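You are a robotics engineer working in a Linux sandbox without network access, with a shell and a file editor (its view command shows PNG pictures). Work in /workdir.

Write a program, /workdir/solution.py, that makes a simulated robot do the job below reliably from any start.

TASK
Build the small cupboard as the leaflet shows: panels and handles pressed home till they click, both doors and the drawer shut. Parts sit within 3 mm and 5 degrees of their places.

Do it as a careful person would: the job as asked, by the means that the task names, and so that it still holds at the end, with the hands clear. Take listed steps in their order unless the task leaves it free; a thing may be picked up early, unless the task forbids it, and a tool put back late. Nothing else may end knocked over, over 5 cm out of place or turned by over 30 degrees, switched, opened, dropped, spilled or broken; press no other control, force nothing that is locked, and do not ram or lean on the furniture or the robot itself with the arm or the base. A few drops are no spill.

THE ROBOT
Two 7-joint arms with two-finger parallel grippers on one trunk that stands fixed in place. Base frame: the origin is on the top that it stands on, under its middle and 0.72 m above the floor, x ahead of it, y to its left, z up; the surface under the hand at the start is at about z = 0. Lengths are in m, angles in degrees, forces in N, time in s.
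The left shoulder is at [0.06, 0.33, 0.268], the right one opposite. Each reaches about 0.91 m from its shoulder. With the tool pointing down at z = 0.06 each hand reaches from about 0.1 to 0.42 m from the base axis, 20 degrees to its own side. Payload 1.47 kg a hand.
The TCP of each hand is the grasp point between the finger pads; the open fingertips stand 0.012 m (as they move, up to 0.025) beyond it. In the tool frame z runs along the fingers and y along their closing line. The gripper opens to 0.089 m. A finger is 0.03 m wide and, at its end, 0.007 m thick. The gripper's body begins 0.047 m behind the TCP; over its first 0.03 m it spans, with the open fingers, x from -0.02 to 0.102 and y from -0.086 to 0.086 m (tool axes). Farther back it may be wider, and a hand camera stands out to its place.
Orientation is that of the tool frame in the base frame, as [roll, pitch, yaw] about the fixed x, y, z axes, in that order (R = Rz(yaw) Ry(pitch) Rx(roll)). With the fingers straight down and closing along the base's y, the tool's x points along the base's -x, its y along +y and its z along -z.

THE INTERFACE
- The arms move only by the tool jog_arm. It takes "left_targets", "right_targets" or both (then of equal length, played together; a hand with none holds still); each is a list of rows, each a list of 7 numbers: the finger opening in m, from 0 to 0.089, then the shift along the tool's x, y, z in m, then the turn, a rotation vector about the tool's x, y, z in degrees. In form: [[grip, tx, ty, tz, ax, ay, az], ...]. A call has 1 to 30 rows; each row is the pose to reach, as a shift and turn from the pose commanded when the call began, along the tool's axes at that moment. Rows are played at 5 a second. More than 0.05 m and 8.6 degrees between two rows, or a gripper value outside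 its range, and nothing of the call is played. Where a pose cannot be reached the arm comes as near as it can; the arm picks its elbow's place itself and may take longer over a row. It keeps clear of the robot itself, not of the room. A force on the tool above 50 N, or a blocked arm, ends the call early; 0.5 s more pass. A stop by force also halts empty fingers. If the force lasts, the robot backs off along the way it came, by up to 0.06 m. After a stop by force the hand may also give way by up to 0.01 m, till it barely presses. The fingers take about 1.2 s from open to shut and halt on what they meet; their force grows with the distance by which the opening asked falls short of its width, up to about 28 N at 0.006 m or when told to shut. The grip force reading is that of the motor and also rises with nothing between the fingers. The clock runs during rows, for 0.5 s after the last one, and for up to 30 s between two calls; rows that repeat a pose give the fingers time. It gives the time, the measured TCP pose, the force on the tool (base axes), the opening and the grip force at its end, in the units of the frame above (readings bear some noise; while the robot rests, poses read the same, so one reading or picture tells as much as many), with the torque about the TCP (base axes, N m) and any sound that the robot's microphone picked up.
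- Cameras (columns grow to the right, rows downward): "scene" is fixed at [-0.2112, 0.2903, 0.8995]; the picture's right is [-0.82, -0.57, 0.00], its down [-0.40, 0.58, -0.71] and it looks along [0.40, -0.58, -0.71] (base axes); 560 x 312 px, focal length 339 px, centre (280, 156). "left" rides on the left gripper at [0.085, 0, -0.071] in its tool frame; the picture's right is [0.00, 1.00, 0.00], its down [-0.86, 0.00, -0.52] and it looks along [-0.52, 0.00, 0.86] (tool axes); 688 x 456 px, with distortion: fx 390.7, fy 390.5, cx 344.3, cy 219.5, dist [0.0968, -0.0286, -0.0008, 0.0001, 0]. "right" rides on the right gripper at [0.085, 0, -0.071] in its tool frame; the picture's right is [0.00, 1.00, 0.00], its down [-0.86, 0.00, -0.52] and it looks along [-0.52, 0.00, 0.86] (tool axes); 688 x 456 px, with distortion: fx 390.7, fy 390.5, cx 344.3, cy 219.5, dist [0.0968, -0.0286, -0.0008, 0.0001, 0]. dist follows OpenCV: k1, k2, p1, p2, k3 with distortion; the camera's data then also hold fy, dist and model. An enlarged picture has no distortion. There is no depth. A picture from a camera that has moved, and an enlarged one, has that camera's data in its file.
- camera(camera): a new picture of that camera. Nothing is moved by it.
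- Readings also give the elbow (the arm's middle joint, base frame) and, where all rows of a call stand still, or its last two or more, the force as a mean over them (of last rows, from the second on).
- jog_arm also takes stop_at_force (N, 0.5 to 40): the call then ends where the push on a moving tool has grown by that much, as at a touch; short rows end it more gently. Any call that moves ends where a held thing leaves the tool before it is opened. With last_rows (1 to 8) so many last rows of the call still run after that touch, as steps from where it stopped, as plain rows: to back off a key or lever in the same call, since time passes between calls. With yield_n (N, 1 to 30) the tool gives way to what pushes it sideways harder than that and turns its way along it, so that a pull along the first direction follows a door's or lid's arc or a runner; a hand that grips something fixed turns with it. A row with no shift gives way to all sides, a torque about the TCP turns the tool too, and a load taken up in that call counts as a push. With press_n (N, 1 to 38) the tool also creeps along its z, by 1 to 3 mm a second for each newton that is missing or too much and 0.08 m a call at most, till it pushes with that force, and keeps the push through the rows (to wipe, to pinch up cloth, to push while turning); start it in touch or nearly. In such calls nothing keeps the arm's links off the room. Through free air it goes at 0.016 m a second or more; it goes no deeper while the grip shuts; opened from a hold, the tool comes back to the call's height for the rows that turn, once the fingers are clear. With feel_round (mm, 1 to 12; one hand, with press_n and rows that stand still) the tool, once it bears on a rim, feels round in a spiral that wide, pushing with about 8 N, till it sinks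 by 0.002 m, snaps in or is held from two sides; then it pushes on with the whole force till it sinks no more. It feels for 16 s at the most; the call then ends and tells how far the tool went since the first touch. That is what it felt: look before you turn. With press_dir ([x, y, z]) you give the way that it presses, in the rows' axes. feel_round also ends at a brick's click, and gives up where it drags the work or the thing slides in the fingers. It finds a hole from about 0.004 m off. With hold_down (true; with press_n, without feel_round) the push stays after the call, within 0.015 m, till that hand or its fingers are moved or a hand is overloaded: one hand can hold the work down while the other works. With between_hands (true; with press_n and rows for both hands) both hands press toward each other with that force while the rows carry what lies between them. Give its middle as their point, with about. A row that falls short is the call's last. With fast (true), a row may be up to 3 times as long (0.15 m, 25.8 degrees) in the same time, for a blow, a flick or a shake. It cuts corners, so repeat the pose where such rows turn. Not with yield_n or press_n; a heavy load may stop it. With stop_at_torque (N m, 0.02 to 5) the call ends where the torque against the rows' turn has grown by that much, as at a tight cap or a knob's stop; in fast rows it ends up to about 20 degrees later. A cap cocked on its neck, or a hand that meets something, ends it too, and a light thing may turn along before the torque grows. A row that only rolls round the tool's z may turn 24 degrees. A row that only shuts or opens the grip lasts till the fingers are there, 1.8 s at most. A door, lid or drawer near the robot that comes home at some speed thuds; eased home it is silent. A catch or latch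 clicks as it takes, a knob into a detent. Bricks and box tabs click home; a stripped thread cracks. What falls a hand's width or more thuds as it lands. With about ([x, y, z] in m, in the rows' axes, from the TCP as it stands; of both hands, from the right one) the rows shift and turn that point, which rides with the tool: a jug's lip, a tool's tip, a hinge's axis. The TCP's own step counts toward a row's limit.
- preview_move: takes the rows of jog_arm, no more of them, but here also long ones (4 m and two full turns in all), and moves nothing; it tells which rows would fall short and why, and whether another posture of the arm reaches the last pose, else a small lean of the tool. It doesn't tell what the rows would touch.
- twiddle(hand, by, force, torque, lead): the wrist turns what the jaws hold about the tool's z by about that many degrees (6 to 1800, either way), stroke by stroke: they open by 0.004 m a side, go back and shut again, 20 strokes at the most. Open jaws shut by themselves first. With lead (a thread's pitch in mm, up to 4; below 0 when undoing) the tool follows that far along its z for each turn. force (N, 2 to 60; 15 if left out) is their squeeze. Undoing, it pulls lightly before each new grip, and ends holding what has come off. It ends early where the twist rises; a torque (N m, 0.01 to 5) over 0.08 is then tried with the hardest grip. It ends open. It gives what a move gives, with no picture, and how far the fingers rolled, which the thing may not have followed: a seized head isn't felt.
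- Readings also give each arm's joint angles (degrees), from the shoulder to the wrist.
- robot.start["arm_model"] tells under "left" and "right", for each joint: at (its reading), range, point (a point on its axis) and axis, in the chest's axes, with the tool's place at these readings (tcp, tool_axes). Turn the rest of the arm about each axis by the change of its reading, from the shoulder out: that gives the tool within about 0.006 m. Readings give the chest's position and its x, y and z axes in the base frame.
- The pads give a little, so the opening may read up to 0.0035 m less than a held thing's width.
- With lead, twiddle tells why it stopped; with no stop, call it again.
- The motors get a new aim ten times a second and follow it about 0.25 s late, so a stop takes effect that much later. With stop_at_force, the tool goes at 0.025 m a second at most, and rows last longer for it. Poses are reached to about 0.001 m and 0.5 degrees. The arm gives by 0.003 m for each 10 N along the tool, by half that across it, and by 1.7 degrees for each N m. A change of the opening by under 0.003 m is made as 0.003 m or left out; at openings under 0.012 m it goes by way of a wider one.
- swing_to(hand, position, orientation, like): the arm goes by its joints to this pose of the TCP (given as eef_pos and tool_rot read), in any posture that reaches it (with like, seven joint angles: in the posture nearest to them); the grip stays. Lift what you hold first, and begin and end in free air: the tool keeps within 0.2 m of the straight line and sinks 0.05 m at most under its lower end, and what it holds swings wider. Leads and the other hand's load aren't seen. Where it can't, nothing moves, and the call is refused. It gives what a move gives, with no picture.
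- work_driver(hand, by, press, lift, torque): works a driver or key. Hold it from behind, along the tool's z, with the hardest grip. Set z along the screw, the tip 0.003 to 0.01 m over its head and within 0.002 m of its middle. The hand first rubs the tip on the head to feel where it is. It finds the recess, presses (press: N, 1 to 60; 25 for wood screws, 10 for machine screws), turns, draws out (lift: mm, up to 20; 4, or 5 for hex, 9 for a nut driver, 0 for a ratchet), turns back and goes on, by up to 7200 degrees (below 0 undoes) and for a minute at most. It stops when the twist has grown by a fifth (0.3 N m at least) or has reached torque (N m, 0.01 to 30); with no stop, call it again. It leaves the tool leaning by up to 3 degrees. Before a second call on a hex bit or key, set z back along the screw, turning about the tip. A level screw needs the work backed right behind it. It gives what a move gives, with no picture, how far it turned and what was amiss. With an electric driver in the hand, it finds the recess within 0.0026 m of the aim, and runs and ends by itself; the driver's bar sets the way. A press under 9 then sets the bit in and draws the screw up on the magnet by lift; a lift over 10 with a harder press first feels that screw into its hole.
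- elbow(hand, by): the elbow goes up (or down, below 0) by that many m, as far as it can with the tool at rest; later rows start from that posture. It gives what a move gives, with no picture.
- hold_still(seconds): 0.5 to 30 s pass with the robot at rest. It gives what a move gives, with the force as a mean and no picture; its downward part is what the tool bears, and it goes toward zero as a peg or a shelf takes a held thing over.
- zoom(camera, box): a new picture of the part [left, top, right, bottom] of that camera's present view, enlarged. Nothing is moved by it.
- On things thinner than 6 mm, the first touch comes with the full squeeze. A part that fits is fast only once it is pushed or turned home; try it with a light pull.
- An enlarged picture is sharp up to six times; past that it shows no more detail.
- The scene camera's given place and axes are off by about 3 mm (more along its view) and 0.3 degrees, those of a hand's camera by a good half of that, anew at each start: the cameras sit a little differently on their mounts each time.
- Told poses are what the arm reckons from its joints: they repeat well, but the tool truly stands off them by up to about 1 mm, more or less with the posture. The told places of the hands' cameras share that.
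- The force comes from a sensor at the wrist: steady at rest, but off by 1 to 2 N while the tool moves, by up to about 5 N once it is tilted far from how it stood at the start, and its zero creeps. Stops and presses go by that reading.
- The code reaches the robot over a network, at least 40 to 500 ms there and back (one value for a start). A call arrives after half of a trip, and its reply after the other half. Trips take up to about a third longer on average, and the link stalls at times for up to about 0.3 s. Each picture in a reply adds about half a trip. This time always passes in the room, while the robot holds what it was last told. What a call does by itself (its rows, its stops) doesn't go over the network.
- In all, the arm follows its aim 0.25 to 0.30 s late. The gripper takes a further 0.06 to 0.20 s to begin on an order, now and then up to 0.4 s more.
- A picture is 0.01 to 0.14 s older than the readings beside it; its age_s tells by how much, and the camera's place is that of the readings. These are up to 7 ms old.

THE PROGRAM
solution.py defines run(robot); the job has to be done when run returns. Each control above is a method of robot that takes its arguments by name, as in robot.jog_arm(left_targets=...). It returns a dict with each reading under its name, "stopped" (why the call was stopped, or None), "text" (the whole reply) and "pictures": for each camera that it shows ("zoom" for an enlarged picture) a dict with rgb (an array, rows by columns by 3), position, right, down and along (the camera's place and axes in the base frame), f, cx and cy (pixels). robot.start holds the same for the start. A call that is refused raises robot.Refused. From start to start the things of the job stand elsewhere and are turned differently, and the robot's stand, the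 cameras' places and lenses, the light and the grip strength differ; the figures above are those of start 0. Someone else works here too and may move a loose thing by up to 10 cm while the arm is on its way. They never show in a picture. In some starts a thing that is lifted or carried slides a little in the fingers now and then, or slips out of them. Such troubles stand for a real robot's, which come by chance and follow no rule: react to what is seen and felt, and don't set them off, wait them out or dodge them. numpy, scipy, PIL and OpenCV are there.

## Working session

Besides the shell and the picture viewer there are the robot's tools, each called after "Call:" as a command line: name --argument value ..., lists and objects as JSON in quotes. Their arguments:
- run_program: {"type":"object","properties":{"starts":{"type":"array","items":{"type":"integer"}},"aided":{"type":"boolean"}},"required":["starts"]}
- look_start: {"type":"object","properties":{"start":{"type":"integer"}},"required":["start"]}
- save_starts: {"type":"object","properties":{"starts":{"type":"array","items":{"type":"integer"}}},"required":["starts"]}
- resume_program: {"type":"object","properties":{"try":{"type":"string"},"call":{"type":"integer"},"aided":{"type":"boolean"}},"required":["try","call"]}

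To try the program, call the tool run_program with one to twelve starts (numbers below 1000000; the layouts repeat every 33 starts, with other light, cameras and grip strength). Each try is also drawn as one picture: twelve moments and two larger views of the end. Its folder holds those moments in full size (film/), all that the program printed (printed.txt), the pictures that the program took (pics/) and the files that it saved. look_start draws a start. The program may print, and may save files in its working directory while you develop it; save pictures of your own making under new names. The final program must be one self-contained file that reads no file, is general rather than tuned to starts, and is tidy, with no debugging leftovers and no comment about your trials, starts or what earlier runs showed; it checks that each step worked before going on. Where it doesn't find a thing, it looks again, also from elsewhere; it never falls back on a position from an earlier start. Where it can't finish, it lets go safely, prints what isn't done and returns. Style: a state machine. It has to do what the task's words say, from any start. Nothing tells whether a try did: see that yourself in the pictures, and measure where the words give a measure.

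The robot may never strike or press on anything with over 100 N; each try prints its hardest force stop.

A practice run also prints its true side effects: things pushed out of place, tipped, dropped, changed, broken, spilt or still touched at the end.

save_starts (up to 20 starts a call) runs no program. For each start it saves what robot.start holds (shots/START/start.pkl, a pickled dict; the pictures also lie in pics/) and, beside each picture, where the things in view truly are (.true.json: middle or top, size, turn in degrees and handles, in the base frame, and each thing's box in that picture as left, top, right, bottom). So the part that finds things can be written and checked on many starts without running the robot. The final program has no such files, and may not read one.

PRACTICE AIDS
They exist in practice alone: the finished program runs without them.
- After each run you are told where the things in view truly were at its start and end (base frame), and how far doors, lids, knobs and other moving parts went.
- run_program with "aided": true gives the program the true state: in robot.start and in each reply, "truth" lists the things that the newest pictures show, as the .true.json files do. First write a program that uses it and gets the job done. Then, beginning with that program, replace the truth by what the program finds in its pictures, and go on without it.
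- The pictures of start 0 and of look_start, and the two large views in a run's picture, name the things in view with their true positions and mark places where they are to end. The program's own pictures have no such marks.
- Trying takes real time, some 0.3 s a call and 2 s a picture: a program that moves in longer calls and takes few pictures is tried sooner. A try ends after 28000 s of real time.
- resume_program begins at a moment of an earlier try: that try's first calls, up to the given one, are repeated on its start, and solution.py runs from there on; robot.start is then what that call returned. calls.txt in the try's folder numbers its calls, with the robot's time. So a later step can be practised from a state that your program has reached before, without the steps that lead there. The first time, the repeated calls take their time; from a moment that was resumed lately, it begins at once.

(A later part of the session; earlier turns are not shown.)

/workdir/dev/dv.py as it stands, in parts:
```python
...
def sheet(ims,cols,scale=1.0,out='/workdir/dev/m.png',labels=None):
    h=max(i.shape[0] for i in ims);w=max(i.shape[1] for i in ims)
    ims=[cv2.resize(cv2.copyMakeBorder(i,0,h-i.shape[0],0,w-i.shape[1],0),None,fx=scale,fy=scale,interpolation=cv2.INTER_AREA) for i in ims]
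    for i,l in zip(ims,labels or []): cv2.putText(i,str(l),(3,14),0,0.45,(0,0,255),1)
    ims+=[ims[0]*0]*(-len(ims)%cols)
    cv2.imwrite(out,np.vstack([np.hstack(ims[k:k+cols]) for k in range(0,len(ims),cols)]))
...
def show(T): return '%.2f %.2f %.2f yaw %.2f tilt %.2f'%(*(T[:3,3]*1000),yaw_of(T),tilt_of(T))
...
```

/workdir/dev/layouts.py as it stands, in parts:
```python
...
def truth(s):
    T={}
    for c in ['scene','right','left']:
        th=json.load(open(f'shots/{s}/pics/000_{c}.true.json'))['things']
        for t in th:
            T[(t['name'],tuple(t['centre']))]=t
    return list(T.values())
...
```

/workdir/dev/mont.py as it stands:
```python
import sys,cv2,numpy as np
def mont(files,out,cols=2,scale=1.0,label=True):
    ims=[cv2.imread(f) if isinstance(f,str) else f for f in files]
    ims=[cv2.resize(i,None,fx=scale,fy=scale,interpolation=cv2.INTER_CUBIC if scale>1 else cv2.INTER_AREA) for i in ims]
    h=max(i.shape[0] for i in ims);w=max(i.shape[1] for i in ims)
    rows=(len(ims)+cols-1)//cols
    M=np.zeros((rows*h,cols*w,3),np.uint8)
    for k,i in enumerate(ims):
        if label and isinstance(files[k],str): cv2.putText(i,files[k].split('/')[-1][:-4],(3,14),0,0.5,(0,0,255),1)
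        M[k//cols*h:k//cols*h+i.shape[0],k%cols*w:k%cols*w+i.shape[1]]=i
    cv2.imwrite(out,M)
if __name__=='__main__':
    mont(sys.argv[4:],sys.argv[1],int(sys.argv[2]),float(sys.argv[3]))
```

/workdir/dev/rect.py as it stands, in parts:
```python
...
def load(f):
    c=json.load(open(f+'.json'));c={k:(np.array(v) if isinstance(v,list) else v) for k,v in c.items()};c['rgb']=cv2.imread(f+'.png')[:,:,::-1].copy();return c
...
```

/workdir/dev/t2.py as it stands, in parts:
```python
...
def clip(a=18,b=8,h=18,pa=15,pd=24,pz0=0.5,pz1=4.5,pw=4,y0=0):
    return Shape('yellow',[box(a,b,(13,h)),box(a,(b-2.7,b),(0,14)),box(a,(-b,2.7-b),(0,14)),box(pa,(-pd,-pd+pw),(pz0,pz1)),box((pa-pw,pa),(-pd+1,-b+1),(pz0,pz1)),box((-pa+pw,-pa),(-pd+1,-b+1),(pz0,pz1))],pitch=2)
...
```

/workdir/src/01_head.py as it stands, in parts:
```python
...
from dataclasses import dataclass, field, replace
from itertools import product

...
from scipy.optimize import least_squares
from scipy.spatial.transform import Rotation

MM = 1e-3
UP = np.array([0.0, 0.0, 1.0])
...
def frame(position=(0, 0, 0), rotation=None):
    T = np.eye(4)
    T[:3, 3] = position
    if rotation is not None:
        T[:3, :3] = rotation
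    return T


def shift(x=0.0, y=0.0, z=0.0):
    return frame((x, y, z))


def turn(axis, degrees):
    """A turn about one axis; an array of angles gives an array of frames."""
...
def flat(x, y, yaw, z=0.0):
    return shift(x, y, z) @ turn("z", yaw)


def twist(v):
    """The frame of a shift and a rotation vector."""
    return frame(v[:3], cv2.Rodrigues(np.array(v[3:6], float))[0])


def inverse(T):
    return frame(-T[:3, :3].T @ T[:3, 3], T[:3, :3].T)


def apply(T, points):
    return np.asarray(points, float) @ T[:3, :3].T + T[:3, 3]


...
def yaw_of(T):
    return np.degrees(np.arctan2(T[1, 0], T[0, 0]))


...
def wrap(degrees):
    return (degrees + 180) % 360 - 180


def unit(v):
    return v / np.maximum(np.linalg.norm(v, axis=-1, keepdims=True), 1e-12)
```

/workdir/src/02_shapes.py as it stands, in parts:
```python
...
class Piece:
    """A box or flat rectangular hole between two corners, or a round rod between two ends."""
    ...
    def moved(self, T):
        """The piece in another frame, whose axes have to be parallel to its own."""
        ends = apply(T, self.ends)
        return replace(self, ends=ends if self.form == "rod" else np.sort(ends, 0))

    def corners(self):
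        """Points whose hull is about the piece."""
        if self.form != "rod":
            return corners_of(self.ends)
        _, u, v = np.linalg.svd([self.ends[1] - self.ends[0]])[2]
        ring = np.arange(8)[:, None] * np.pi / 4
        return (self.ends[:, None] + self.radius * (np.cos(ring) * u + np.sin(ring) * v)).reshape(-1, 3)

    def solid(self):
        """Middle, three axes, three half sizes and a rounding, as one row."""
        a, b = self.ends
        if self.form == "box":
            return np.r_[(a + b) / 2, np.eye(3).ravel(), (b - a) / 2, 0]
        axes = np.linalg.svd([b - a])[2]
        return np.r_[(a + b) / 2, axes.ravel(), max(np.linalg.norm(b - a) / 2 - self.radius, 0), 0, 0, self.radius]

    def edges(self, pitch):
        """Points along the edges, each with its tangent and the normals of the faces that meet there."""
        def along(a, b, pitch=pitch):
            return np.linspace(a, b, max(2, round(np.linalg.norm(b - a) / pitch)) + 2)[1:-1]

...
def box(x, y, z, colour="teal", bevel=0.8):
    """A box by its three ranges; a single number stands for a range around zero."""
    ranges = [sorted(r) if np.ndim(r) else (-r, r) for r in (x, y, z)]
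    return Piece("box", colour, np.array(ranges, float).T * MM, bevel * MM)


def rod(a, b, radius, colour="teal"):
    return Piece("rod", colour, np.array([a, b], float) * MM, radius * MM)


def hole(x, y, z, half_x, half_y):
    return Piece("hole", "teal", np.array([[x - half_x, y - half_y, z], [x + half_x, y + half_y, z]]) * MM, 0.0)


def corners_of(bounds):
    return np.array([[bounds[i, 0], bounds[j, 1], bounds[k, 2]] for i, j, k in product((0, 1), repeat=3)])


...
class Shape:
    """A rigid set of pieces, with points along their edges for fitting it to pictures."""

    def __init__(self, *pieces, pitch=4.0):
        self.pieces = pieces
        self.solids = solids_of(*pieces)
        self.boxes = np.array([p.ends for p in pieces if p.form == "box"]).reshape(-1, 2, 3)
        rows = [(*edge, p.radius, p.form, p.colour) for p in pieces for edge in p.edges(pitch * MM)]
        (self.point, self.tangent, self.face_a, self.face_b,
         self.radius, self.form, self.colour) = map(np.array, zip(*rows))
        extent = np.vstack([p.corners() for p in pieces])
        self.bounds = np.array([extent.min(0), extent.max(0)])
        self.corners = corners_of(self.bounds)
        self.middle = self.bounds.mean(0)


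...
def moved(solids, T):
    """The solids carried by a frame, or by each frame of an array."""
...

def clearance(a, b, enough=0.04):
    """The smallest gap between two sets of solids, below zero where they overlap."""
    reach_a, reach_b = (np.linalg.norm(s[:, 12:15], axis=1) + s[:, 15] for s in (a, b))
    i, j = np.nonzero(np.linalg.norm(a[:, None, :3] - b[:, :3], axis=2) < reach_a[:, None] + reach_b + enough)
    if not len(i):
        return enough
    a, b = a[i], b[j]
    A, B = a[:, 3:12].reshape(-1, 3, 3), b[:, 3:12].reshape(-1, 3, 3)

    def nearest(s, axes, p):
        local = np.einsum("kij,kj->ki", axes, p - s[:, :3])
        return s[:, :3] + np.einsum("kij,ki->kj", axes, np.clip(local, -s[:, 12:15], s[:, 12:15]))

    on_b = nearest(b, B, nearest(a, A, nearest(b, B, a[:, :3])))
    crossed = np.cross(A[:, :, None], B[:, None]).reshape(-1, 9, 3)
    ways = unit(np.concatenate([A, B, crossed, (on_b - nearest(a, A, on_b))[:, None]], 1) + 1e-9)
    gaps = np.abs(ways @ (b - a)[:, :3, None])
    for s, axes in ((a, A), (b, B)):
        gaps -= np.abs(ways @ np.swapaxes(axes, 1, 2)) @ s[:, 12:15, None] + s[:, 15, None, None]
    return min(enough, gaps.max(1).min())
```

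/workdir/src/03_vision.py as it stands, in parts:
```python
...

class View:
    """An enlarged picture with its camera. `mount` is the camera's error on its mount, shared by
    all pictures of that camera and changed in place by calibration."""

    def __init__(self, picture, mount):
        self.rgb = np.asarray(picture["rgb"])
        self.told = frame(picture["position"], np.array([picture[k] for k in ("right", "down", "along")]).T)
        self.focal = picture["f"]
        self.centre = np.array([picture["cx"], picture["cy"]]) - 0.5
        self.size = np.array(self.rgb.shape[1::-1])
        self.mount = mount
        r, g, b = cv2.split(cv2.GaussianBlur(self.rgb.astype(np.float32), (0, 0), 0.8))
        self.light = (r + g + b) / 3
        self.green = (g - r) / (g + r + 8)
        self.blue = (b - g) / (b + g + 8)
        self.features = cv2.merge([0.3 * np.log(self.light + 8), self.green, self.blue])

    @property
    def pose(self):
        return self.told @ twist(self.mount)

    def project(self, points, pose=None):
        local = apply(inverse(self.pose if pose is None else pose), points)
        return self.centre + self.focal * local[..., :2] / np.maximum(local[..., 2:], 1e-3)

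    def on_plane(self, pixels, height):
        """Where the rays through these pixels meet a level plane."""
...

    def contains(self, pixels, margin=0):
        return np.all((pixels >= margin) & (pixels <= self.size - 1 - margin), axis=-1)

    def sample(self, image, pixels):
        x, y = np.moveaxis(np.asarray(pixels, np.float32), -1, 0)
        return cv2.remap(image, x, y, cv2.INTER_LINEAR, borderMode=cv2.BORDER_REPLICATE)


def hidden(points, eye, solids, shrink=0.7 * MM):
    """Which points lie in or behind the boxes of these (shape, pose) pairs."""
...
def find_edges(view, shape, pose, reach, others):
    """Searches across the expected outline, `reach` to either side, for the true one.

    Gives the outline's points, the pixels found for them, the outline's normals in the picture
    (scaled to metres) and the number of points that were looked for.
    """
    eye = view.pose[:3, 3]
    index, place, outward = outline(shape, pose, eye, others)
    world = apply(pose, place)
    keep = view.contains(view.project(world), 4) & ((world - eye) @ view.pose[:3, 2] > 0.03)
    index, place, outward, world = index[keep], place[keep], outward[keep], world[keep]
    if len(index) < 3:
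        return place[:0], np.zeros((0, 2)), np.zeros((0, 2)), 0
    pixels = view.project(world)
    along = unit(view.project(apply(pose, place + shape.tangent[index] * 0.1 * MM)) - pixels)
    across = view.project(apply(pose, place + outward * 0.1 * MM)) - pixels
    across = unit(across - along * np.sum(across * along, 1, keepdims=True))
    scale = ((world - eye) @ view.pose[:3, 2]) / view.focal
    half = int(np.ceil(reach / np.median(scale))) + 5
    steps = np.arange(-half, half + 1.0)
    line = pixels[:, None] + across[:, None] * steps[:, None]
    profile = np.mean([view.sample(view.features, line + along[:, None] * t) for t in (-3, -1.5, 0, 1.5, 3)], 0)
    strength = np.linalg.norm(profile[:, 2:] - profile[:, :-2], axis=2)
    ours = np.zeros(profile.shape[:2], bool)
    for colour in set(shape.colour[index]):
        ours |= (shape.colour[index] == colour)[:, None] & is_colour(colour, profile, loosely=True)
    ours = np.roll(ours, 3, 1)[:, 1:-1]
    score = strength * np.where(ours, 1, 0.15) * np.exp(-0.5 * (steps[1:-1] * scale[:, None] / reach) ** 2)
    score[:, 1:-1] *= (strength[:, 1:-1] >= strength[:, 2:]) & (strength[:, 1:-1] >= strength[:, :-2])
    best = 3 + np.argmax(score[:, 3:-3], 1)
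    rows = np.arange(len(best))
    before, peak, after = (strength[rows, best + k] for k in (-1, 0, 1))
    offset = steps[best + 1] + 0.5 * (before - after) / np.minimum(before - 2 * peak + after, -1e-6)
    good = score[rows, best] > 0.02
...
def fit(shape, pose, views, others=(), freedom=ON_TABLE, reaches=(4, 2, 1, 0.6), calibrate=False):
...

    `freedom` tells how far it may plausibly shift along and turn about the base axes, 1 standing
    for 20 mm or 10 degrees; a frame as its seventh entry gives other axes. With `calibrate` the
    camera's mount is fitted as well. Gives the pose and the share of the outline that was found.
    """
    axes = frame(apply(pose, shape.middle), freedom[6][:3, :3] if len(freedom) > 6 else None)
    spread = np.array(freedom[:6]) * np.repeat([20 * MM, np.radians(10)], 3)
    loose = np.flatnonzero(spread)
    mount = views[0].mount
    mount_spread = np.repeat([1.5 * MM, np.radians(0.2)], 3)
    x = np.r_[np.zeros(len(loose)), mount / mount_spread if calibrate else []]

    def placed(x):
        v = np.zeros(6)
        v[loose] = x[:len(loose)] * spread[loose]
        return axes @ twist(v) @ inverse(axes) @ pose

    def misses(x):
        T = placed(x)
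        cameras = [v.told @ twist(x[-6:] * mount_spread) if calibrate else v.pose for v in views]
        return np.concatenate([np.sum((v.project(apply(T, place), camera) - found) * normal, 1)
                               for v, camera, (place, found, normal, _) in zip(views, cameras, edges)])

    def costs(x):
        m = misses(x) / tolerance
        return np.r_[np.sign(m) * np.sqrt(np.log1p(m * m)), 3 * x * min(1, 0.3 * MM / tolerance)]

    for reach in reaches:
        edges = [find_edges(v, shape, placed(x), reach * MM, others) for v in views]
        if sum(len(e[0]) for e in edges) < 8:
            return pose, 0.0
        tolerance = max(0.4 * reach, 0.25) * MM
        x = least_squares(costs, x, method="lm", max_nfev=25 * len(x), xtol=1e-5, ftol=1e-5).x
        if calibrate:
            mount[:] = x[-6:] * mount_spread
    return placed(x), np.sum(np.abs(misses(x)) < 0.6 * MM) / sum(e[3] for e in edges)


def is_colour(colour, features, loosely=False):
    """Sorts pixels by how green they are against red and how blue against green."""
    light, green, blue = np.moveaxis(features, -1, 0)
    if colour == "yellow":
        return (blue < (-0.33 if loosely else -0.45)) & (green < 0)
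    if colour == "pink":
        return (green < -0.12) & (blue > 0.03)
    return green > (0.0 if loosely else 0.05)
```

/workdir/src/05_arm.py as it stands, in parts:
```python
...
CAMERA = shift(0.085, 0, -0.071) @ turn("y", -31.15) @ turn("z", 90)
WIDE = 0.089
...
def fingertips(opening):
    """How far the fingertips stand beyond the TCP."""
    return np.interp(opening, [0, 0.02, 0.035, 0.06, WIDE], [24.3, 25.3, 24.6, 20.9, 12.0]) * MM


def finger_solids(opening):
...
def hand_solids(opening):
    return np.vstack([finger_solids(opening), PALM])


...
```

```bash
cd /workdir && cp -r src old/src_v2 && python - <<'E'
import re
s=open('src/02_shapes.py').read()
s=s.replace('''    def corners(self):
        """Points whose hull is about the piece."""
        if self.form != "rod":
            return corners_of(self.ends)
        _, u, v = np.linalg.svd([self.ends[1] - self.ends[0]])[2]
        ring = np.arange(8)[:, None] * np.pi / 4
        return (self.ends[:, None] + self.radius * (np.cos(ring) * u + np.sin(ring) * v)).reshape(-1, 3)
''','''    def corners(self):
        """Points whose hull is about the piece."""
        if self.form != "rod":
            return corners_of(self.ends)
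        _, u, v = np.linalg.svd([self.ends[1] - self.ends[0]])[2]
        ring = np.arange(12)[:, None] * np.pi / 6
        return (self.ends[:, None] + self.radius * (np.cos(ring) * u + np.sin(ring) * v)).reshape(-1, 3)

    def skin(self, pitch):
        """Points all over the faces, well inside their edges."""
        a, b = self.ends
        if self.form == "rod":
            count = int(np.linalg.norm(b - a) / pitch) + 3
            return np.linspace(a, b, count)[1:-1]
        inset = np.minimum((b - a) / 2, 2 * MM)
        lines = [np.linspace(p, q, int((q - p) / pitch) + 2) for p, q in zip(a + inset, b - inset)]
        if self.form == "hole":
            return np.array(list(product(*lines)))
        return np.array([p for k in range(3) for p in product(*lines[:k], self.ends[:, k], *lines[k + 1:])])
''')
s=s.replace('''    return Piece("hole", "teal", np.array([[x - half_x, y - half_y, z], [x + half_x, y + half_y, z]]) * MM, 0.0)''',
'''    return Piece("hole", "dark", np.array([[x - half_x, y - half_y, z], [x + half_x, y + half_y, z]]) * MM, 0.0)''')
s=s.replace('''    """A rigid set of pieces, with points along their edges for fitting it to pictures."""''',
'''    """A rigid set of pieces, with points on their edges and faces for matching it to pictures."""''')
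s=s.replace('''        extent = np.vstack([p.corners() for p in pieces])
        self.bounds = np.array([extent.min(0), extent.max(0)])
''','''        skins = [p.skin(2 * pitch * MM) for p in pieces]
        self.skin = np.vstack(skins)
        self.skin_colour = np.repeat([p.colour for p in pieces], [len(s) for s in skins])
        self.extent = np.vstack([p.corners() for p in pieces])
        self.bounds = np.array([self.extent.min(0), self.extent.max(0)])
''')
s=s.replace('''def clearance(a, b, enough=0.04):''','''def distances(points, solids):
    """How far each point is from each solid."""
    local = np.einsum("sij,psj->psi", solids[:, 3:12].reshape(-1, 3, 3), points[:, None] - solids[:, :3])
    return np.linalg.norm(np.maximum(np.abs(local) - solids[:, 12:15], 0), axis=2) - solids[:, 15]


def clearance(a, b, enough=0.04):''')
open('src/02_shapes.py','w').write(s)
E
cat > src/04_parts.py <<'E'
# ---------------------------------------------------------------- the parts

@dataclass
class Grasp:
    """Where the tool stands on a part, and the part's width between the fingers."""
    tool: np.ndarray
    width: float
    opening: float
    cost: float


def grasps(point, down, closing, width, bite, tilts=(0,), cost=0.0):
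    """Grasps at a point of a part (mm). The fingers come along `down`, tilted about their closing
    line, and their tips pass the point by `bite`."""
    upright = frame(np.array(point) * MM, np.array([np.cross(closing, down), closing, down]).T)
    width *= MM
    result = []
    for flip, tilt in product((0, 180), tilts):
        slope = np.tan(np.radians(tilt))
        aside = np.clip(bite * (1 / slope - slope) / 2, -8, 8) if tilt else 0
        corner = shift(15.5 * MM * np.sign(tilt), 0, -fingertips(width))
        tool = upright @ turn("z", flip) @ shift(-aside * MM, 0, bite * MM) @ turn("y", tilt) @ corner
        result.append(Grasp(tool, width, min(width + 0.024, WIDE), cost + abs(tilt) / 25))
    return result


class Kind:
    """A kind of thing: its shape, its grasps, and the turns that leave it the same."""

    def __init__(self, name, shape, holds=(), twins=()):
        self.name, self.shape, self.twins = name, shape, [np.eye(4), *twins]
        self.grasps = [g for g in holds if clearance(moved(hand_solids(g.opening), g.tool), shape.solids) > 0]

    def rests(self):
        """The ways in which it can lie steadily on the table."""
        solids = self.shape.solids
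        centre = np.average(solids[:, :3], 0, np.prod(solids[:, 12:15] + solids[:, 15:], 1))
        points, result = self.shape.extent, []
        for *normal, offset in ConvexHull(points).equations:
            rest = shift(z=-offset) @ frame(rotation=Rotation.align_vectors([-UP], [normal])[0].as_matrix())
            placed, middle = apply(rest, points), apply(rest, centre)
            sides = ConvexHull(placed[placed[:, 2] < 0.7 * MM, :2], qhull_options="QJ").equations
            steady = -np.max(sides @ [*middle[:2], 1]) > 0.15 * middle[2]
            if steady and all(rest[2, :3] @ (other @ twin)[2, :3] < 0.985 for other in result for twin in self.twins):
                result.append(rest)
        return result


X, Y, Z = np.eye(3)
BOTH = (-1, 1)
LEANS = (0, -25, 25, -45, 45)
HALF_TURN = [turn("z", 180)]


def slots(back, side):
    return ([hole(s * back, 52, 22, 8.3, 2.85) for s in BOTH]
            + [hole(s * 82, t * side, 22, 2.85, 8.3) for s in BOTH for t in BOTH])


def panel(name, half, height, tabs):
    shape = Shape(box(half, 5, (0, height)), box(15, 2.5, (height - 1, height + 8)),
                  *[box((s * tabs - 8, s * tabs + 8), 2.5, (-8, 1)) for s in BOTH])
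    holds = grasps((0, 0, height), -Z, Y, 10, 34, LEANS[:3])
    holds += [g for s in BOTH for g in grasps((0, 0, height + 4), s * Y, X, 30, 3.7, (0, -45, 45), cost=3)]
    return Kind(name, shape, holds, HALF_TURN)


def door(name, s):
    """A door whose hinge is towards s times x."""
    shape = Shape(box((-42 * s, 37 * s), 5, (0, 93.4)), box((-42 * s, -35.7 * s), 5, (92, 99.4)),
                  box((1.2 * s, 37 * s), 5, (92, 99.4)), rod((37 * s, 0, 0), (37 * s, 0, 99.4), 5),
                  rod((37 * s, 0, -7.5), (37 * s, 0, 107), 3), box(32, (-5.3, -4), (10, 78), "pink", 0.2), pitch=3)
    holds = grasps((0, 0, 99.4), -Z, Y, 10, 36, LEANS[:3])
    holds += [g for t in BOTH for g in grasps((0, 0, 75), t * Y, X, 84, 3.7, (0, -45, 45), cost=3)]
    return Kind(name, shape, holds)


def yellow(*arguments):
    return box(*arguments, "yellow", 0.5)


PLINTH = Kind("plinth", Shape(box(90, 60, (0, 22)), box(16, (-47.5, -43.5), (21, 27)), *slots(56, 28),
                              *[hole(s * 80, -53, 22, 3.3, 3.3) for s in BOTH]))
SHELF = Kind("shelf", Shape(box(90, 60, (0, 22)), box(6, (-33, 40), (21, 30)), *slots(36, 17)),
             grasps((0, 0, 26), -Z, X, 12, 3, LEANS[:3]))
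TOP = Kind("top", Shape(box(90, 60, (0, 14)), box(50, 10, (13, 24)), yellow(86, (-60.7, -59), (4, 10)),
                        *[rod((s * 40, 0, 20), (s * 40, 0, 32), 3.8) for s in BOTH]),
           grasps((0, 0, 19), -Z, Y, 20, 4, LEANS[:3]))
TALL_BACK = panel("tall back", 87, 100, 56)
TALL_SIDE = panel("tall side", 45.5, 100, 28)
LOW_BACK = panel("low back", 87, 55, 36)
LOW_SIDE = panel("low side", 45.5, 55, 17)
LEFT_DOOR, RIGHT_DOOR = door("left door", -1), door("right door", 1)
CLIP = Kind("door handle",
            Shape(yellow(18, 8.1, (13, 18)), *[yellow(18, (5.4 * s, 8.1 * s), (0, 14)) for s in BOTH],
                  yellow(15, (-23, -19), (0, 5.3)), *[yellow((11 * s, 15 * s), (-22, -7), (0, 5.3)) for s in BOTH],
                  pitch=2),
            grasps((0, 0, 12), -Z, Y, 16.2, 5, LEANS)
            + [g for down in (-Z, Z, -Y, Y) for g in grasps((0, 0, 9), down, X, 36, 6, LEANS, cost=1)]
            + [g for s in BOTH for g in grasps((-10 * s, 0, 13), s * X, Y, 16.2, 6, LEANS, cost=1)])
HANDLE = Kind("carrying handle",
              Shape(rod((-33, 0, 34.5), (33, 0, 34.5), 5.8, "yellow"),
                    *[rod((40 * s, 0, 0), (40 * s, 0, 13.5), 9, "yellow") for s in BOTH],
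                    *[rod((40 * s, 0, 13), (40 * s, 0, 28), 5.8, "yellow") for s in BOTH],
                    *[rod((41 * s, 0, 25), (31 * s, 0, 35), 5.6, "yellow") for s in BOTH], pitch=2),
              grasps((0, 0, 34.5), -Z, Y, 11.6, 8, LEANS[:3], cost=-1)
              + [g for s, lean in product(BOTH, (0, 12, 22)) for R in [turn("x", s * lean)[:3, :3]]
                 for g in grasps((0, 0, 34.5), R @ Y * -s, R @ Z, 11.6, 4.5, LEANS[:3] if lean < 20 else (0,))],
              HALF_TURN)
DRAWER = Kind("drawer",
              Shape(box(87, (0, 8), (0, 54.3)), box(76, (7, 104.5), (0, 12), bevel=2), box(76, (7, 10.6), (0, 52)),
                    box(75, (102, 104.5), (0, 52)), *[box((73.5 * s, 76 * s), (7, 103.5), (0, 52)) for s in BOTH],
                    yellow(25.5, (-19.5, -14), (25, 30.5)),
                    *[yellow((20 * s, 25.5 * s), (-18, 1), (25, 30.5)) for s in BOTH]),
              grasps((0, 5.3, 43), -Z, Y, 10.6, 10.5, LEANS[:3])
              + [g for down in (-Z, Z, Y) for g in grasps((0, -12, 28), down, X, 51, 6, (0, -45, 45), cost=3)])
LEAFLET = Kind("leaflet", Shape(box(210, (0, 3), (0, 282), "grey"), pitch=12))
LEAFLET_REST = turn("x", -20)

POCKETS = [(TALL_BACK, 0, 110), (TALL_SIDE, -62, 55), (TALL_SIDE, 62, 55), (LEFT_DOOR, -62, 0),
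           (RIGHT_DOOR, 62, 0), (LOW_BACK, 0, -55), (LOW_SIDE, -62, -110), (LOW_SIDE, 62, -110)]
POCKETS = [(kind, shift(x * MM, y * MM, 16 * MM)) for kind, x, y in POCKETS]
INSERT = Kind("insert", Shape(box(125, 130, (0, 4), "grey"),
                              *[box((x - half, x + half), (y + 7 * s, y + 13 * s), (3, 27), "grey")
                                for kind, pocket in POCKETS for s in BOTH
                                for x, y, half in [(*pocket[:2, 3] / MM, kind.shape.bounds[1, 0] / MM + 6)]], pitch=8))


def joined(members, pitch=4.0):
    """One shape of several (kind, frame) pairs."""
    return Shape(*[piece.moved(T) for kind, T in members for piece in kind.shape.pieces], pitch=pitch)


FULL_RACK = Kind("rack", joined([(INSERT, np.eye(4))] + POCKETS, pitch=6))


E
git init -q . 2>/dev/null; mv src/05_arm.py src/03_arm.py; mv src/03_vision.py src/05_vision.py; sed -i 's/^from scipy.spatial.transform import Rotation/from scipy.spatial import ConvexHull\nfrom scipy.spatial.transform import Rotation/' src/01_head.py
rm -rf .git; python - <<'E'
import time;t=time.time()
exec(open('/workdir/dev/dv.py').read())
print(time.time()-t)
for k in (SHELF,TOP,TALL_BACK,LOW_SIDE,LEFT_DOOR,CLIP,HANDLE,DRAWER):
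    t=time.time();R=k.rests();print(k.name,len(k.grasps),len(k.shape.point),len(k.shape.skin),'%.2f'%(time.time()-t),[ (np.round(r[2,:3],2).tolist(),round(r[2,3]*1000,1)) for r in R])
E
```

```text
0.885582447052002
shelf 6 520 1272 0.01 [([0.0, 0.0, 1.0], np.float64(0.0)), ([0.0, 1.0, 0.0], np.float64(60.0)), ([0.0, -1.0, 0.0], np.float64(60.0)), ([-0.0, 0.0, -1.0], np.float64(30.0))]
top 6 640 1388 0.01 [([0.0, 0.0, 1.0], np.float64(0.0)), ([0.0, -0.31, -0.95], np.float64(31.6)), ([0.0, 0.31, -0.95], np.float64(31.6))]
tall back 6 388 904 0.01 [([0.0, 1.0, 0.0], np.float64(5.0))]
low side 6 256 384 0.01 [([0.0, 1.0, 0.0], np.float64(5.0))]
left door 18 658 1163 0.03 [([0.0, -1.0, 0.0], np.float64(5.0)), ([0.0, 1.0, 0.0], np.float64(5.3))]
door handle 50 480 584 0.01 [([1.0, 0.0, 0.0], np.float64(18.0)), ([0.0, 0.0, 1.0], np.float64(0.0)), ([0.0, -1.0, 0.0], np.float64(8.1)), ([-1.0, 0.0, 0.0], np.float64(18.0)), ([-0.0, 0.0, -1.0], np.float64(18.0)), ([0.0, 0.65, -0.76], np.float64(19.0))]
carrying handle 34 154 41 0.04 [([0.0, -0.99, -0.15], np.float64(10.9)), ([0.0, 0.0, 1.0], np.float64(0.0))]
drawer 12 1340 2786 0.01 [([-0.99, -0.11, -0.0], np.float64(87.5)), ([0.99, -0.11, -0.0], np.float64(87.5)), ([0.0, 0.0, 1.0], np.float64(0.0)), ([0.0, -0.02, -1.0], np.float64(54.5)), ([0.0, -1.0, 0.0], np.float64(104.5))]
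```

```bash
cd /workdir && python - <<'E'
s=open('src/04_parts.py').read()
s=s.replace("grasps((0, 0, height + 4), s * Y, X, 30, 3.7, (0, -45, 45), cost=3)","grasps((0, 0, height + 17), s * Y, X, 30, 3.7, cost=3)")
open('src/04_parts.py','w').write(s)

s=open('src/05_vision.py').read()
a=s.index('class View:'); b=s.index('    @property\n    def pose')
s=s[:a]+'''@dataclass
class Lens:
    """What is learnt about a hand camera: its error on its mount and its colour balance."""
    mount: np.ndarray = field(default_factory=lambda: np.zeros(6))
    balance: np.ndarray = None
    calibrated: bool = False


class View:
    """An enlarged picture with its camera. `blind` marks where the robot itself is in the way."""

    def __init__(self, picture, lens, fingers, others):
        self.rgb = np.asarray(picture["rgb"])
        self.told = frame(picture["position"], np.array([picture[k] for k in ("right", "down", "along")]).T)
        self.focal = picture["f"]
        self.centre = np.array([picture["cx"], picture["cy"]]) - 0.5
        self.size = np.array(self.rgb.shape[1::-1])
        self.lens = lens
        self.blind = self.cover(fingers, 1.5 * MM) | self.cover(others, 10 * MM)
        if lens.balance is None:
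            black = self.rgb[self.cover(fingers, -2 * MM)]
            black = black[black.sum(1) <= np.median(black.sum(1))].mean(0) + 1
            lens.balance = black.mean() / black
        r, g, b = cv2.split(cv2.GaussianBlur((self.rgb * lens.balance).astype(np.float32), (0, 0), 0.8))
        self.features = cv2.merge([0.3 * np.log((r + g + b) / 3 + 8), (g - r) / (g + r + 8), (b - g) / (b + g + 8)])

'''+s[b:]
s=s.replace("return self.told @ twist(self.mount)","return self.told @ twist(self.lens.mount)")
s=s.replace('''    def contains(self, pixels, margin=0):
        return np.all((pixels >= margin) & (pixels <= self.size - 1 - margin), axis=-1)

    def sample(self, image, pixels):
        x, y = np.moveaxis(np.asarray(pixels, np.float32), -1, 0)
        return cv2.remap(image, x, y, cv2.INTER_LINEAR, borderMode=cv2.BORDER_REPLICATE)
''','''    def shows(self, points, margin=4):
        """Which points lie within the picture and clear of the robot."""
        pixels = self.project(points)
        inside = np.all((pixels >= margin) & (pixels <= self.size - 1 - margin), axis=-1)
        x, y = np.moveaxis(np.clip(pixels, 0, self.size - 1).astype(int), -1, 0)
        return inside & ~self.blind[y, x]

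    def sample(self, image, pixels):
        x, y = np.moveaxis(np.asarray(pixels, np.float32), -1, 0)
        return cv2.remap(image, x, y, cv2.INTER_LINEAR, borderMode=cv2.BORDER_REPLICATE)

    def cover(self, solids, grow=0.0):
        """The pixels that these solids cover."""
        mask = np.zeros(self.rgb.shape[:2], np.uint8)
        pose, signs = self.pose, corners_of(np.array([[-1] * 3, [1] * 3]))
        for solid in solids:
            corners = solid[:3] + signs * (solid[12:15] + solid[15] + grow) @ solid[3:12].reshape(3, 3)
            if np.all((corners - pose[:3, 3]) @ pose[:3, 2] > 5 * MM):
                cv2.fillConvexPoly(mask, cv2.convexHull(np.int32(self.project(corners, pose))), 1)
        return mask > 0

    def grain(self, point):
        """The size of a pixel at the distance of a point."""
        return np.linalg.norm(point - self.told[:3, 3]) / self.focal


def likeness(colour, features):
    """From -1 for pixels that are clearly not of a colour to 1 for those that clearly are."""
    _, green, blue = np.moveaxis(features, -1, 0)
    if colour == "yellow":
        margin = np.minimum(np.minimum(1.6 * green - blue - 0.09, -0.19 - blue), 0.01 - green)
    elif colour == "pink":
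        margin = np.minimum(-0.08 - green, blue)
    elif colour == "grey":
        margin = 0.07 - np.hypot(1.5 * green + 0.02, blue + 0.02)
    elif colour == "wood":
        margin = 0.07 - np.hypot(green + 0.1, blue + 0.16)
    else:
        margin = green - 0.025
    return np.clip(margin / 0.025, -1, 1)
''')
s=s.replace("keep = view.contains(view.project(world), 4) & ((world - eye) @ view.pose[:3, 2] > 0.03)","keep = view.shows(world)")
s=s.replace("is_colour(colour, profile, loosely=True)","(likeness(colour, profile) > -1)")
s=s.replace("    mount = views[0].mount\n","    mount = views[0].lens.mount\n")
s=s.replace("        tolerance = max(0.4 * reach, 0.25) * MM\n","        tolerance = max(0.4 * reach, 0.25) * MM\n")
s=s.replace("np.sum(np.abs(misses(x)) < 0.6 * MM)","np.sum(np.abs(misses(x)) < reaches[-1] * MM)")
s=s[:s.index('def is_colour')]+'''def agreement(shape, pose, views, others=()):
    """How well the pictures show the shape's colours and dark holes where they should be, from -1 to 1."""
    seen = {}
    for view in views:
        eye, world = view.pose[:3, 3], apply(pose, shape.skin)
        keep = view.shows(world) & ~hidden(world + unit(eye - world) * 0.3 * MM, eye, [(shape, pose), *others], 0)
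        if keep.any():
            pixels = view.project(world[keep])[None]
            features = view.sample(view.features, pixels)[0]
            around = view.sample(cv2.medianBlur(view.rgb[..., 1], 2 * int(9 * MM / view.grain(world[0])) + 3), pixels)[0]
            darker = np.clip(8 * (0.75 - view.sample(view.rgb[..., 1], pixels)[0] / (around + 1.0)), -1, 1)
            for colour in set(shape.skin_colour[keep]):
                values = darker if colour == "dark" else likeness(colour, features)
                seen.setdefault(colour, []).extend(values[shape.skin_colour[keep] == colour])
    shares = [(np.mean(values), min(len(values), 12)) for values in seen.values()]
    return np.average([s for s, _ in shares], weights=[n for _, n in shares]) if shares else 0.0


def search(shape, rest, views, centre, span, known=(), count=3):
    """The places on the table, within `span` of `centre`, where the colours in the pictures best match
    the shape as seen from above. Pixels that the `known` solids cover count for nothing."""
    solids = moved(shape.solids, rest)
    extent = apply(rest, shape.extent)
    middle, height = (extent.min(0) + extent.max(0)) / 2 * [1, 1, 0], extent[:, 2].max()
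    radius = np.linalg.norm(extent - middle, axis=1, ord=None).max()
    cell = np.clip(radius / 25, 2 * MM, 6 * MM)

    def grid(half):
        steps = np.arange(-int(half / cell), int(half / cell) + 1) * cell
        return np.dstack([*np.meshgrid(steps, steps), np.zeros((len(steps),) * 2)])

    patch, table = grid(radius + 5 * cell), grid(span + radius) + [*centre[:2], 0]
    top, colours = np.zeros(patch.shape[:2]), np.full(patch.shape[:2], "", object)
    names = np.array([p.colour for p in shape.pieces if p.form != "hole"], object)
    for z in np.linspace(0, height, 25)[1:] - 0.5 * MM:
        apart = distances((patch + middle + z * UP).reshape(-1, 3), solids).reshape(*top.shape, -1)
        inside = apart.min(2) < max(0.5 * MM, height / 100)
        top[inside], colours[inside] = np.ceil(z / height * 6) * height / 6, names[apart.argmin(2)][inside]
    free = [~view.blind & ~view.cover(known, 2 * MM) for view in views]

    @cache
    def evidence(colour, z):
        total, weight = 0, 0
        for view, usable in zip(views, free):
            pixels = view.project(table + z * UP)
            counts = view.sample(np.pad(usable[1:-1, 1:-1], 1).astype(np.float32), pixels)
            total, weight = total + counts * view.sample(likeness(colour, view.features), pixels), weight + counts
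        return total / np.maximum(weight, 1)

    layers, main = [], names[0]
    for colour in set(colours[top > 0]):
        share = (colours == colour) / (np.sum(colours == colour) + 30)
        layers += [(evidence(colour, z), share * (top == z)) for z in set(top[colours == colour])]
    away = cv2.distanceTransform(np.uint8(top == 0), cv2.DIST_L2, 3)
    ring = (away > 1) & (away < 4)
    layers.append((-np.minimum(evidence(main, 0.0), evidence(main, np.median(top[top > 0]))), ring / ring.sum()))
    weight = sum(kernel.sum() for _, kernel in layers)
    yaws = np.arange(0, 360, 10 if radius < 0.06 else 5)
    scores = np.zeros((len(yaws), *table.shape[:2]), np.float32)
    for (k, yaw), (image, kernel) in product(enumerate(yaws), layers):
        spin = cv2.getRotationMatrix2D((len(patch) // 2,) * 2, -float(yaw), 1)
        scores[k] += cv2.filter2D(image, -1, cv2.warpAffine(np.float32(kernel / weight), spin, kernel.shape),
                                  borderType=cv2.BORDER_CONSTANT)
    result = []
    for _ in range(count):
        k, i, j = np.unravel_index(np.argmax(scores), scores.shape)
        result.append((scores[k, i, j], flat(*table[i, j, :2], yaws[k]) @ frame(-middle) @ rest))
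        near = np.linalg.norm(table - table[i, j], axis=2) < 0.6 * radius
        scores[np.abs(wrap(yaws - yaws[k]))[:, None, None] * near < 45 * near] = -1
    return result


'''
open('src/05_vision.py','w').write(s)
s=open('src/01_head.py').read()
s=s.replace("from itertools import product","from functools import cache\nfrom itertools import product")
open('src/01_head.py','w').write(s)
E
cat > dev/sv.py <<'E'
exec(open('/workdir/dev/dv.py').read())
from layouts import truth
def mkview(p,lens,opening=0.0):
    p=dict(p)
    if np.ndim(p['rgb'])<3: p['rgb']=cv2.imdecode(p['rgb'],1)
    told=frame(p["position"], np.array([p[k] for k in ("right", "down", "along")]).T)
    return View(p,lens,moved(finger_solids(opening),told@inverse(CAMERA)),np.zeros((0,16)))
def survey(d):
    LS={'left':Lens(),'right':Lens()}
    return [mkview(p,LS[side]) for side,az,p,t in pickle.load(open(d+'/survey.pkl','rb'))]
DIRS=sorted(glob.glob('/workdir/runs/015_*'))
E
python - <<'E'
exec(open('/workdir/dev/sv.py').read())
ims=[]
for d in [DIRS[k] for k in (2,5,8)]:
    V=survey(d); print(V[0].lens.balance)
    for v in (V[0],V[4]):
        m=np.zeros_like(v.rgb,float)
        for c,col in (('teal',(0,255,0)),('yellow',(0,255,255)),('grey',(160,160,160)),('wood',(30,60,100)),('pink',(255,0,255))): m+=np.maximum(likeness(c,v.features),0)[...,None]*col
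        m[v.blind]=m[v.blind]*0.5+(120,0,0)
        ims+=[v.rgb[:,:,::-1],np.uint8(np.clip(m,0,255))]
sheet(ims,4,0.55)
E
```

```text
[0.93 1.   1.08]
[0.88 1.02 1.13]
[0.91 0.99 1.11]
```

View /workdir/dev/m.png

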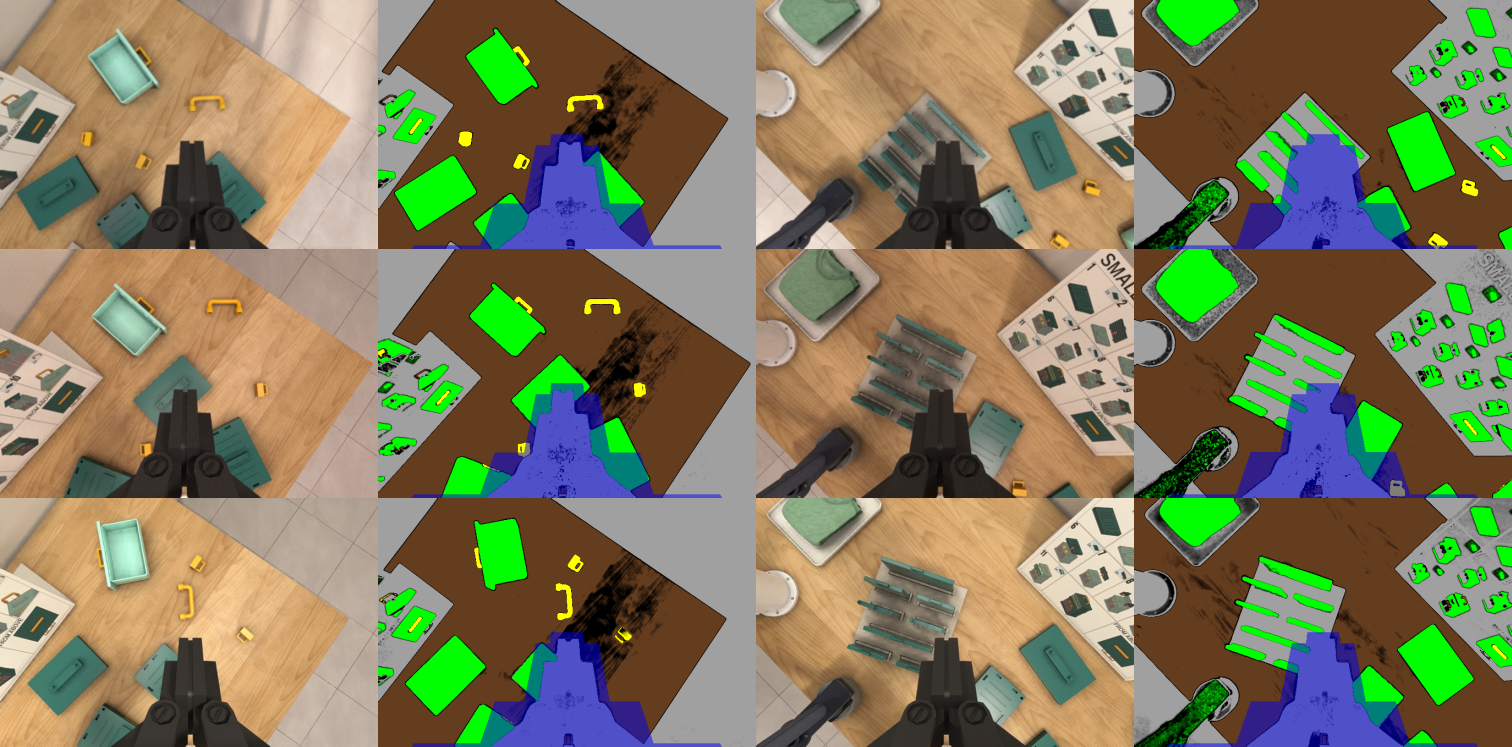

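```bash
cd /workdir && python - <<'E'
s=open('src/05_vision.py').read()
s=s.replace("margin = 0.07 - np.hypot(green + 0.1, blue + 0.16)","margin = np.minimum(np.minimum(-0.015 - green, -0.06 - blue), blue + 0.28)")
s=s.replace("        self.blind = self.cover(fingers, 1.5 * MM) | self.cover(others, 10 * MM)\n","")
s=s.replace('''(b - g) / (b + g + 8)])

''','''(b - g) / (b + g + 8)])
        plain = cv2.medianBlur(np.uint8(np.hypot(self.features[..., 1], self.features[..., 2]) < 0.09), 5)
        plain = cv2.dilate(plain, np.ones((9, 9))) > 0
        self.blind = (self.cover(fingers, 2 * MM) & plain) | self.cover(others, 10 * MM)

''',1)
open('src/05_vision.py','w').write(s)
E
cat > dev/t11.py <<'E'
exec(open('/workdir/dev/sv.py').read())
import sys
def err(T,kind,cands,sym=360):
    c=apply(T,kind.shape.middle)
    t=min(cands,key=lambda t:np.linalg.norm(c[:2]-t['centre'][:2]))
    return '%.0f/%+.0f'%(np.linalg.norm(c[:2]-t['centre'][:2])*1000,(yaw_of(T)-t['yaw']+sym/2)%sym-sym/2)
BOARD=Kind('board',Shape(box(90,60,(0,20))))
for d in DIRS[:int(sys.argv[1])]:
    s=int(d.split('start')[1]); V=survey(d)
    TT=truth(s%33)+[t for x in pickle.load(open(d+'/survey.pkl','rb')) for t in (x[3] or [])]
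    out=f'{s} '
    for kind,rest,names,n,sym in ((LEAFLET,LEAFLET_REST,['leaflet'],2,360),(FULL_RACK,np.eye(4),['insert'],2,360),(BOARD,np.eye(4),['plinth','shelf','cupboard top'],7,180),(DRAWER,np.eye(4),['drawer'],2,360),(HANDLE,HANDLE.rests()[0],['carrying'],2,180),(CLIP,np.eye(4),['door handle'],6,360)):
        t0=time.time(); R=search(kind.shape,rest,V,(0.3,-0.15),0.75,np.zeros((0,16)),n)
        c=[t for t in TT if any(k in t['name'] for k in names)]
        out+=f'\n   {kind.name[:6]} {time.time()-t0:.1f}s '+' '.join('%.2f:%s'%(sc,err(T,kind,c,sym) if c else show(T)) for sc,T in R)
    print(out)
E
python dev/t11.py 3
```

```text
33 
   leafle 4.9s 0.66:763.63 192.00 0.00 yaw 90.00 tilt 20.00 0.63:192.00 -901.63 0.00 yaw 0.00 tilt 20.00
   rack 3.4s 0.55:2/+0 0.46:2/-180
   board 2.5s 0.96:3/-2 0.96:3/-2 0.96:1/+0 0.96:1/-0 0.88:260/+65 0.88:260/+65 0.85:4/+0
   drawer 4.4s 0.62:9/+2 0.56:1414/-153
   carryi 8.8s 0.91:2/+2 0.44:27/+2
   door h 4.9s 0.90:3/-1 0.88:4/+3 0.72:1/-101 0.70:3/-77 0.70:1/+99 0.69:1/-51
34 
   leafle 4.8s 0.65:557/-175 0.63:716/+95
   rack 3.2s 0.52:2/+1 0.36:4/-179
   board 2.5s 0.97:3/+1 0.97:3/+1 0.96:2/+1 0.96:2/+1 0.91:307/+21 0.91:307/+21 0.70:1/-1
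   drawer 4.4s 0.69:3/-1 0.53:1444/-111
   carryi 8.7s 0.94:4/+2 0.48:28/+2
   door h 4.9s 0.87:2/-1 0.85:1/-7 0.72:163/+143 0.71:159/-37 0.70:1/+83 0.69:4/+69
36 
   leafle 4.9s 0.64:567/-180 0.63:726/+90
   rack 3.2s 0.55:7/+0 0.38:2/-180
   board 2.5s 0.94:3/+2 0.94:3/+2 0.94:4/+2 0.94:4/+2 0.88:376/-88 0.88:376/-88 0.74:6/+3
   drawer 4.4s 0.63:4/-1 0.56:1354/-161
   carryi 8.0s 0.85:3/+1 0.43:28/+1
   door h 3.9s 0.83:3/+2 0.73:4/+1 0.70:2/-88 0.65:3/+102 0.63:2/+52 0.61:4/+81
```

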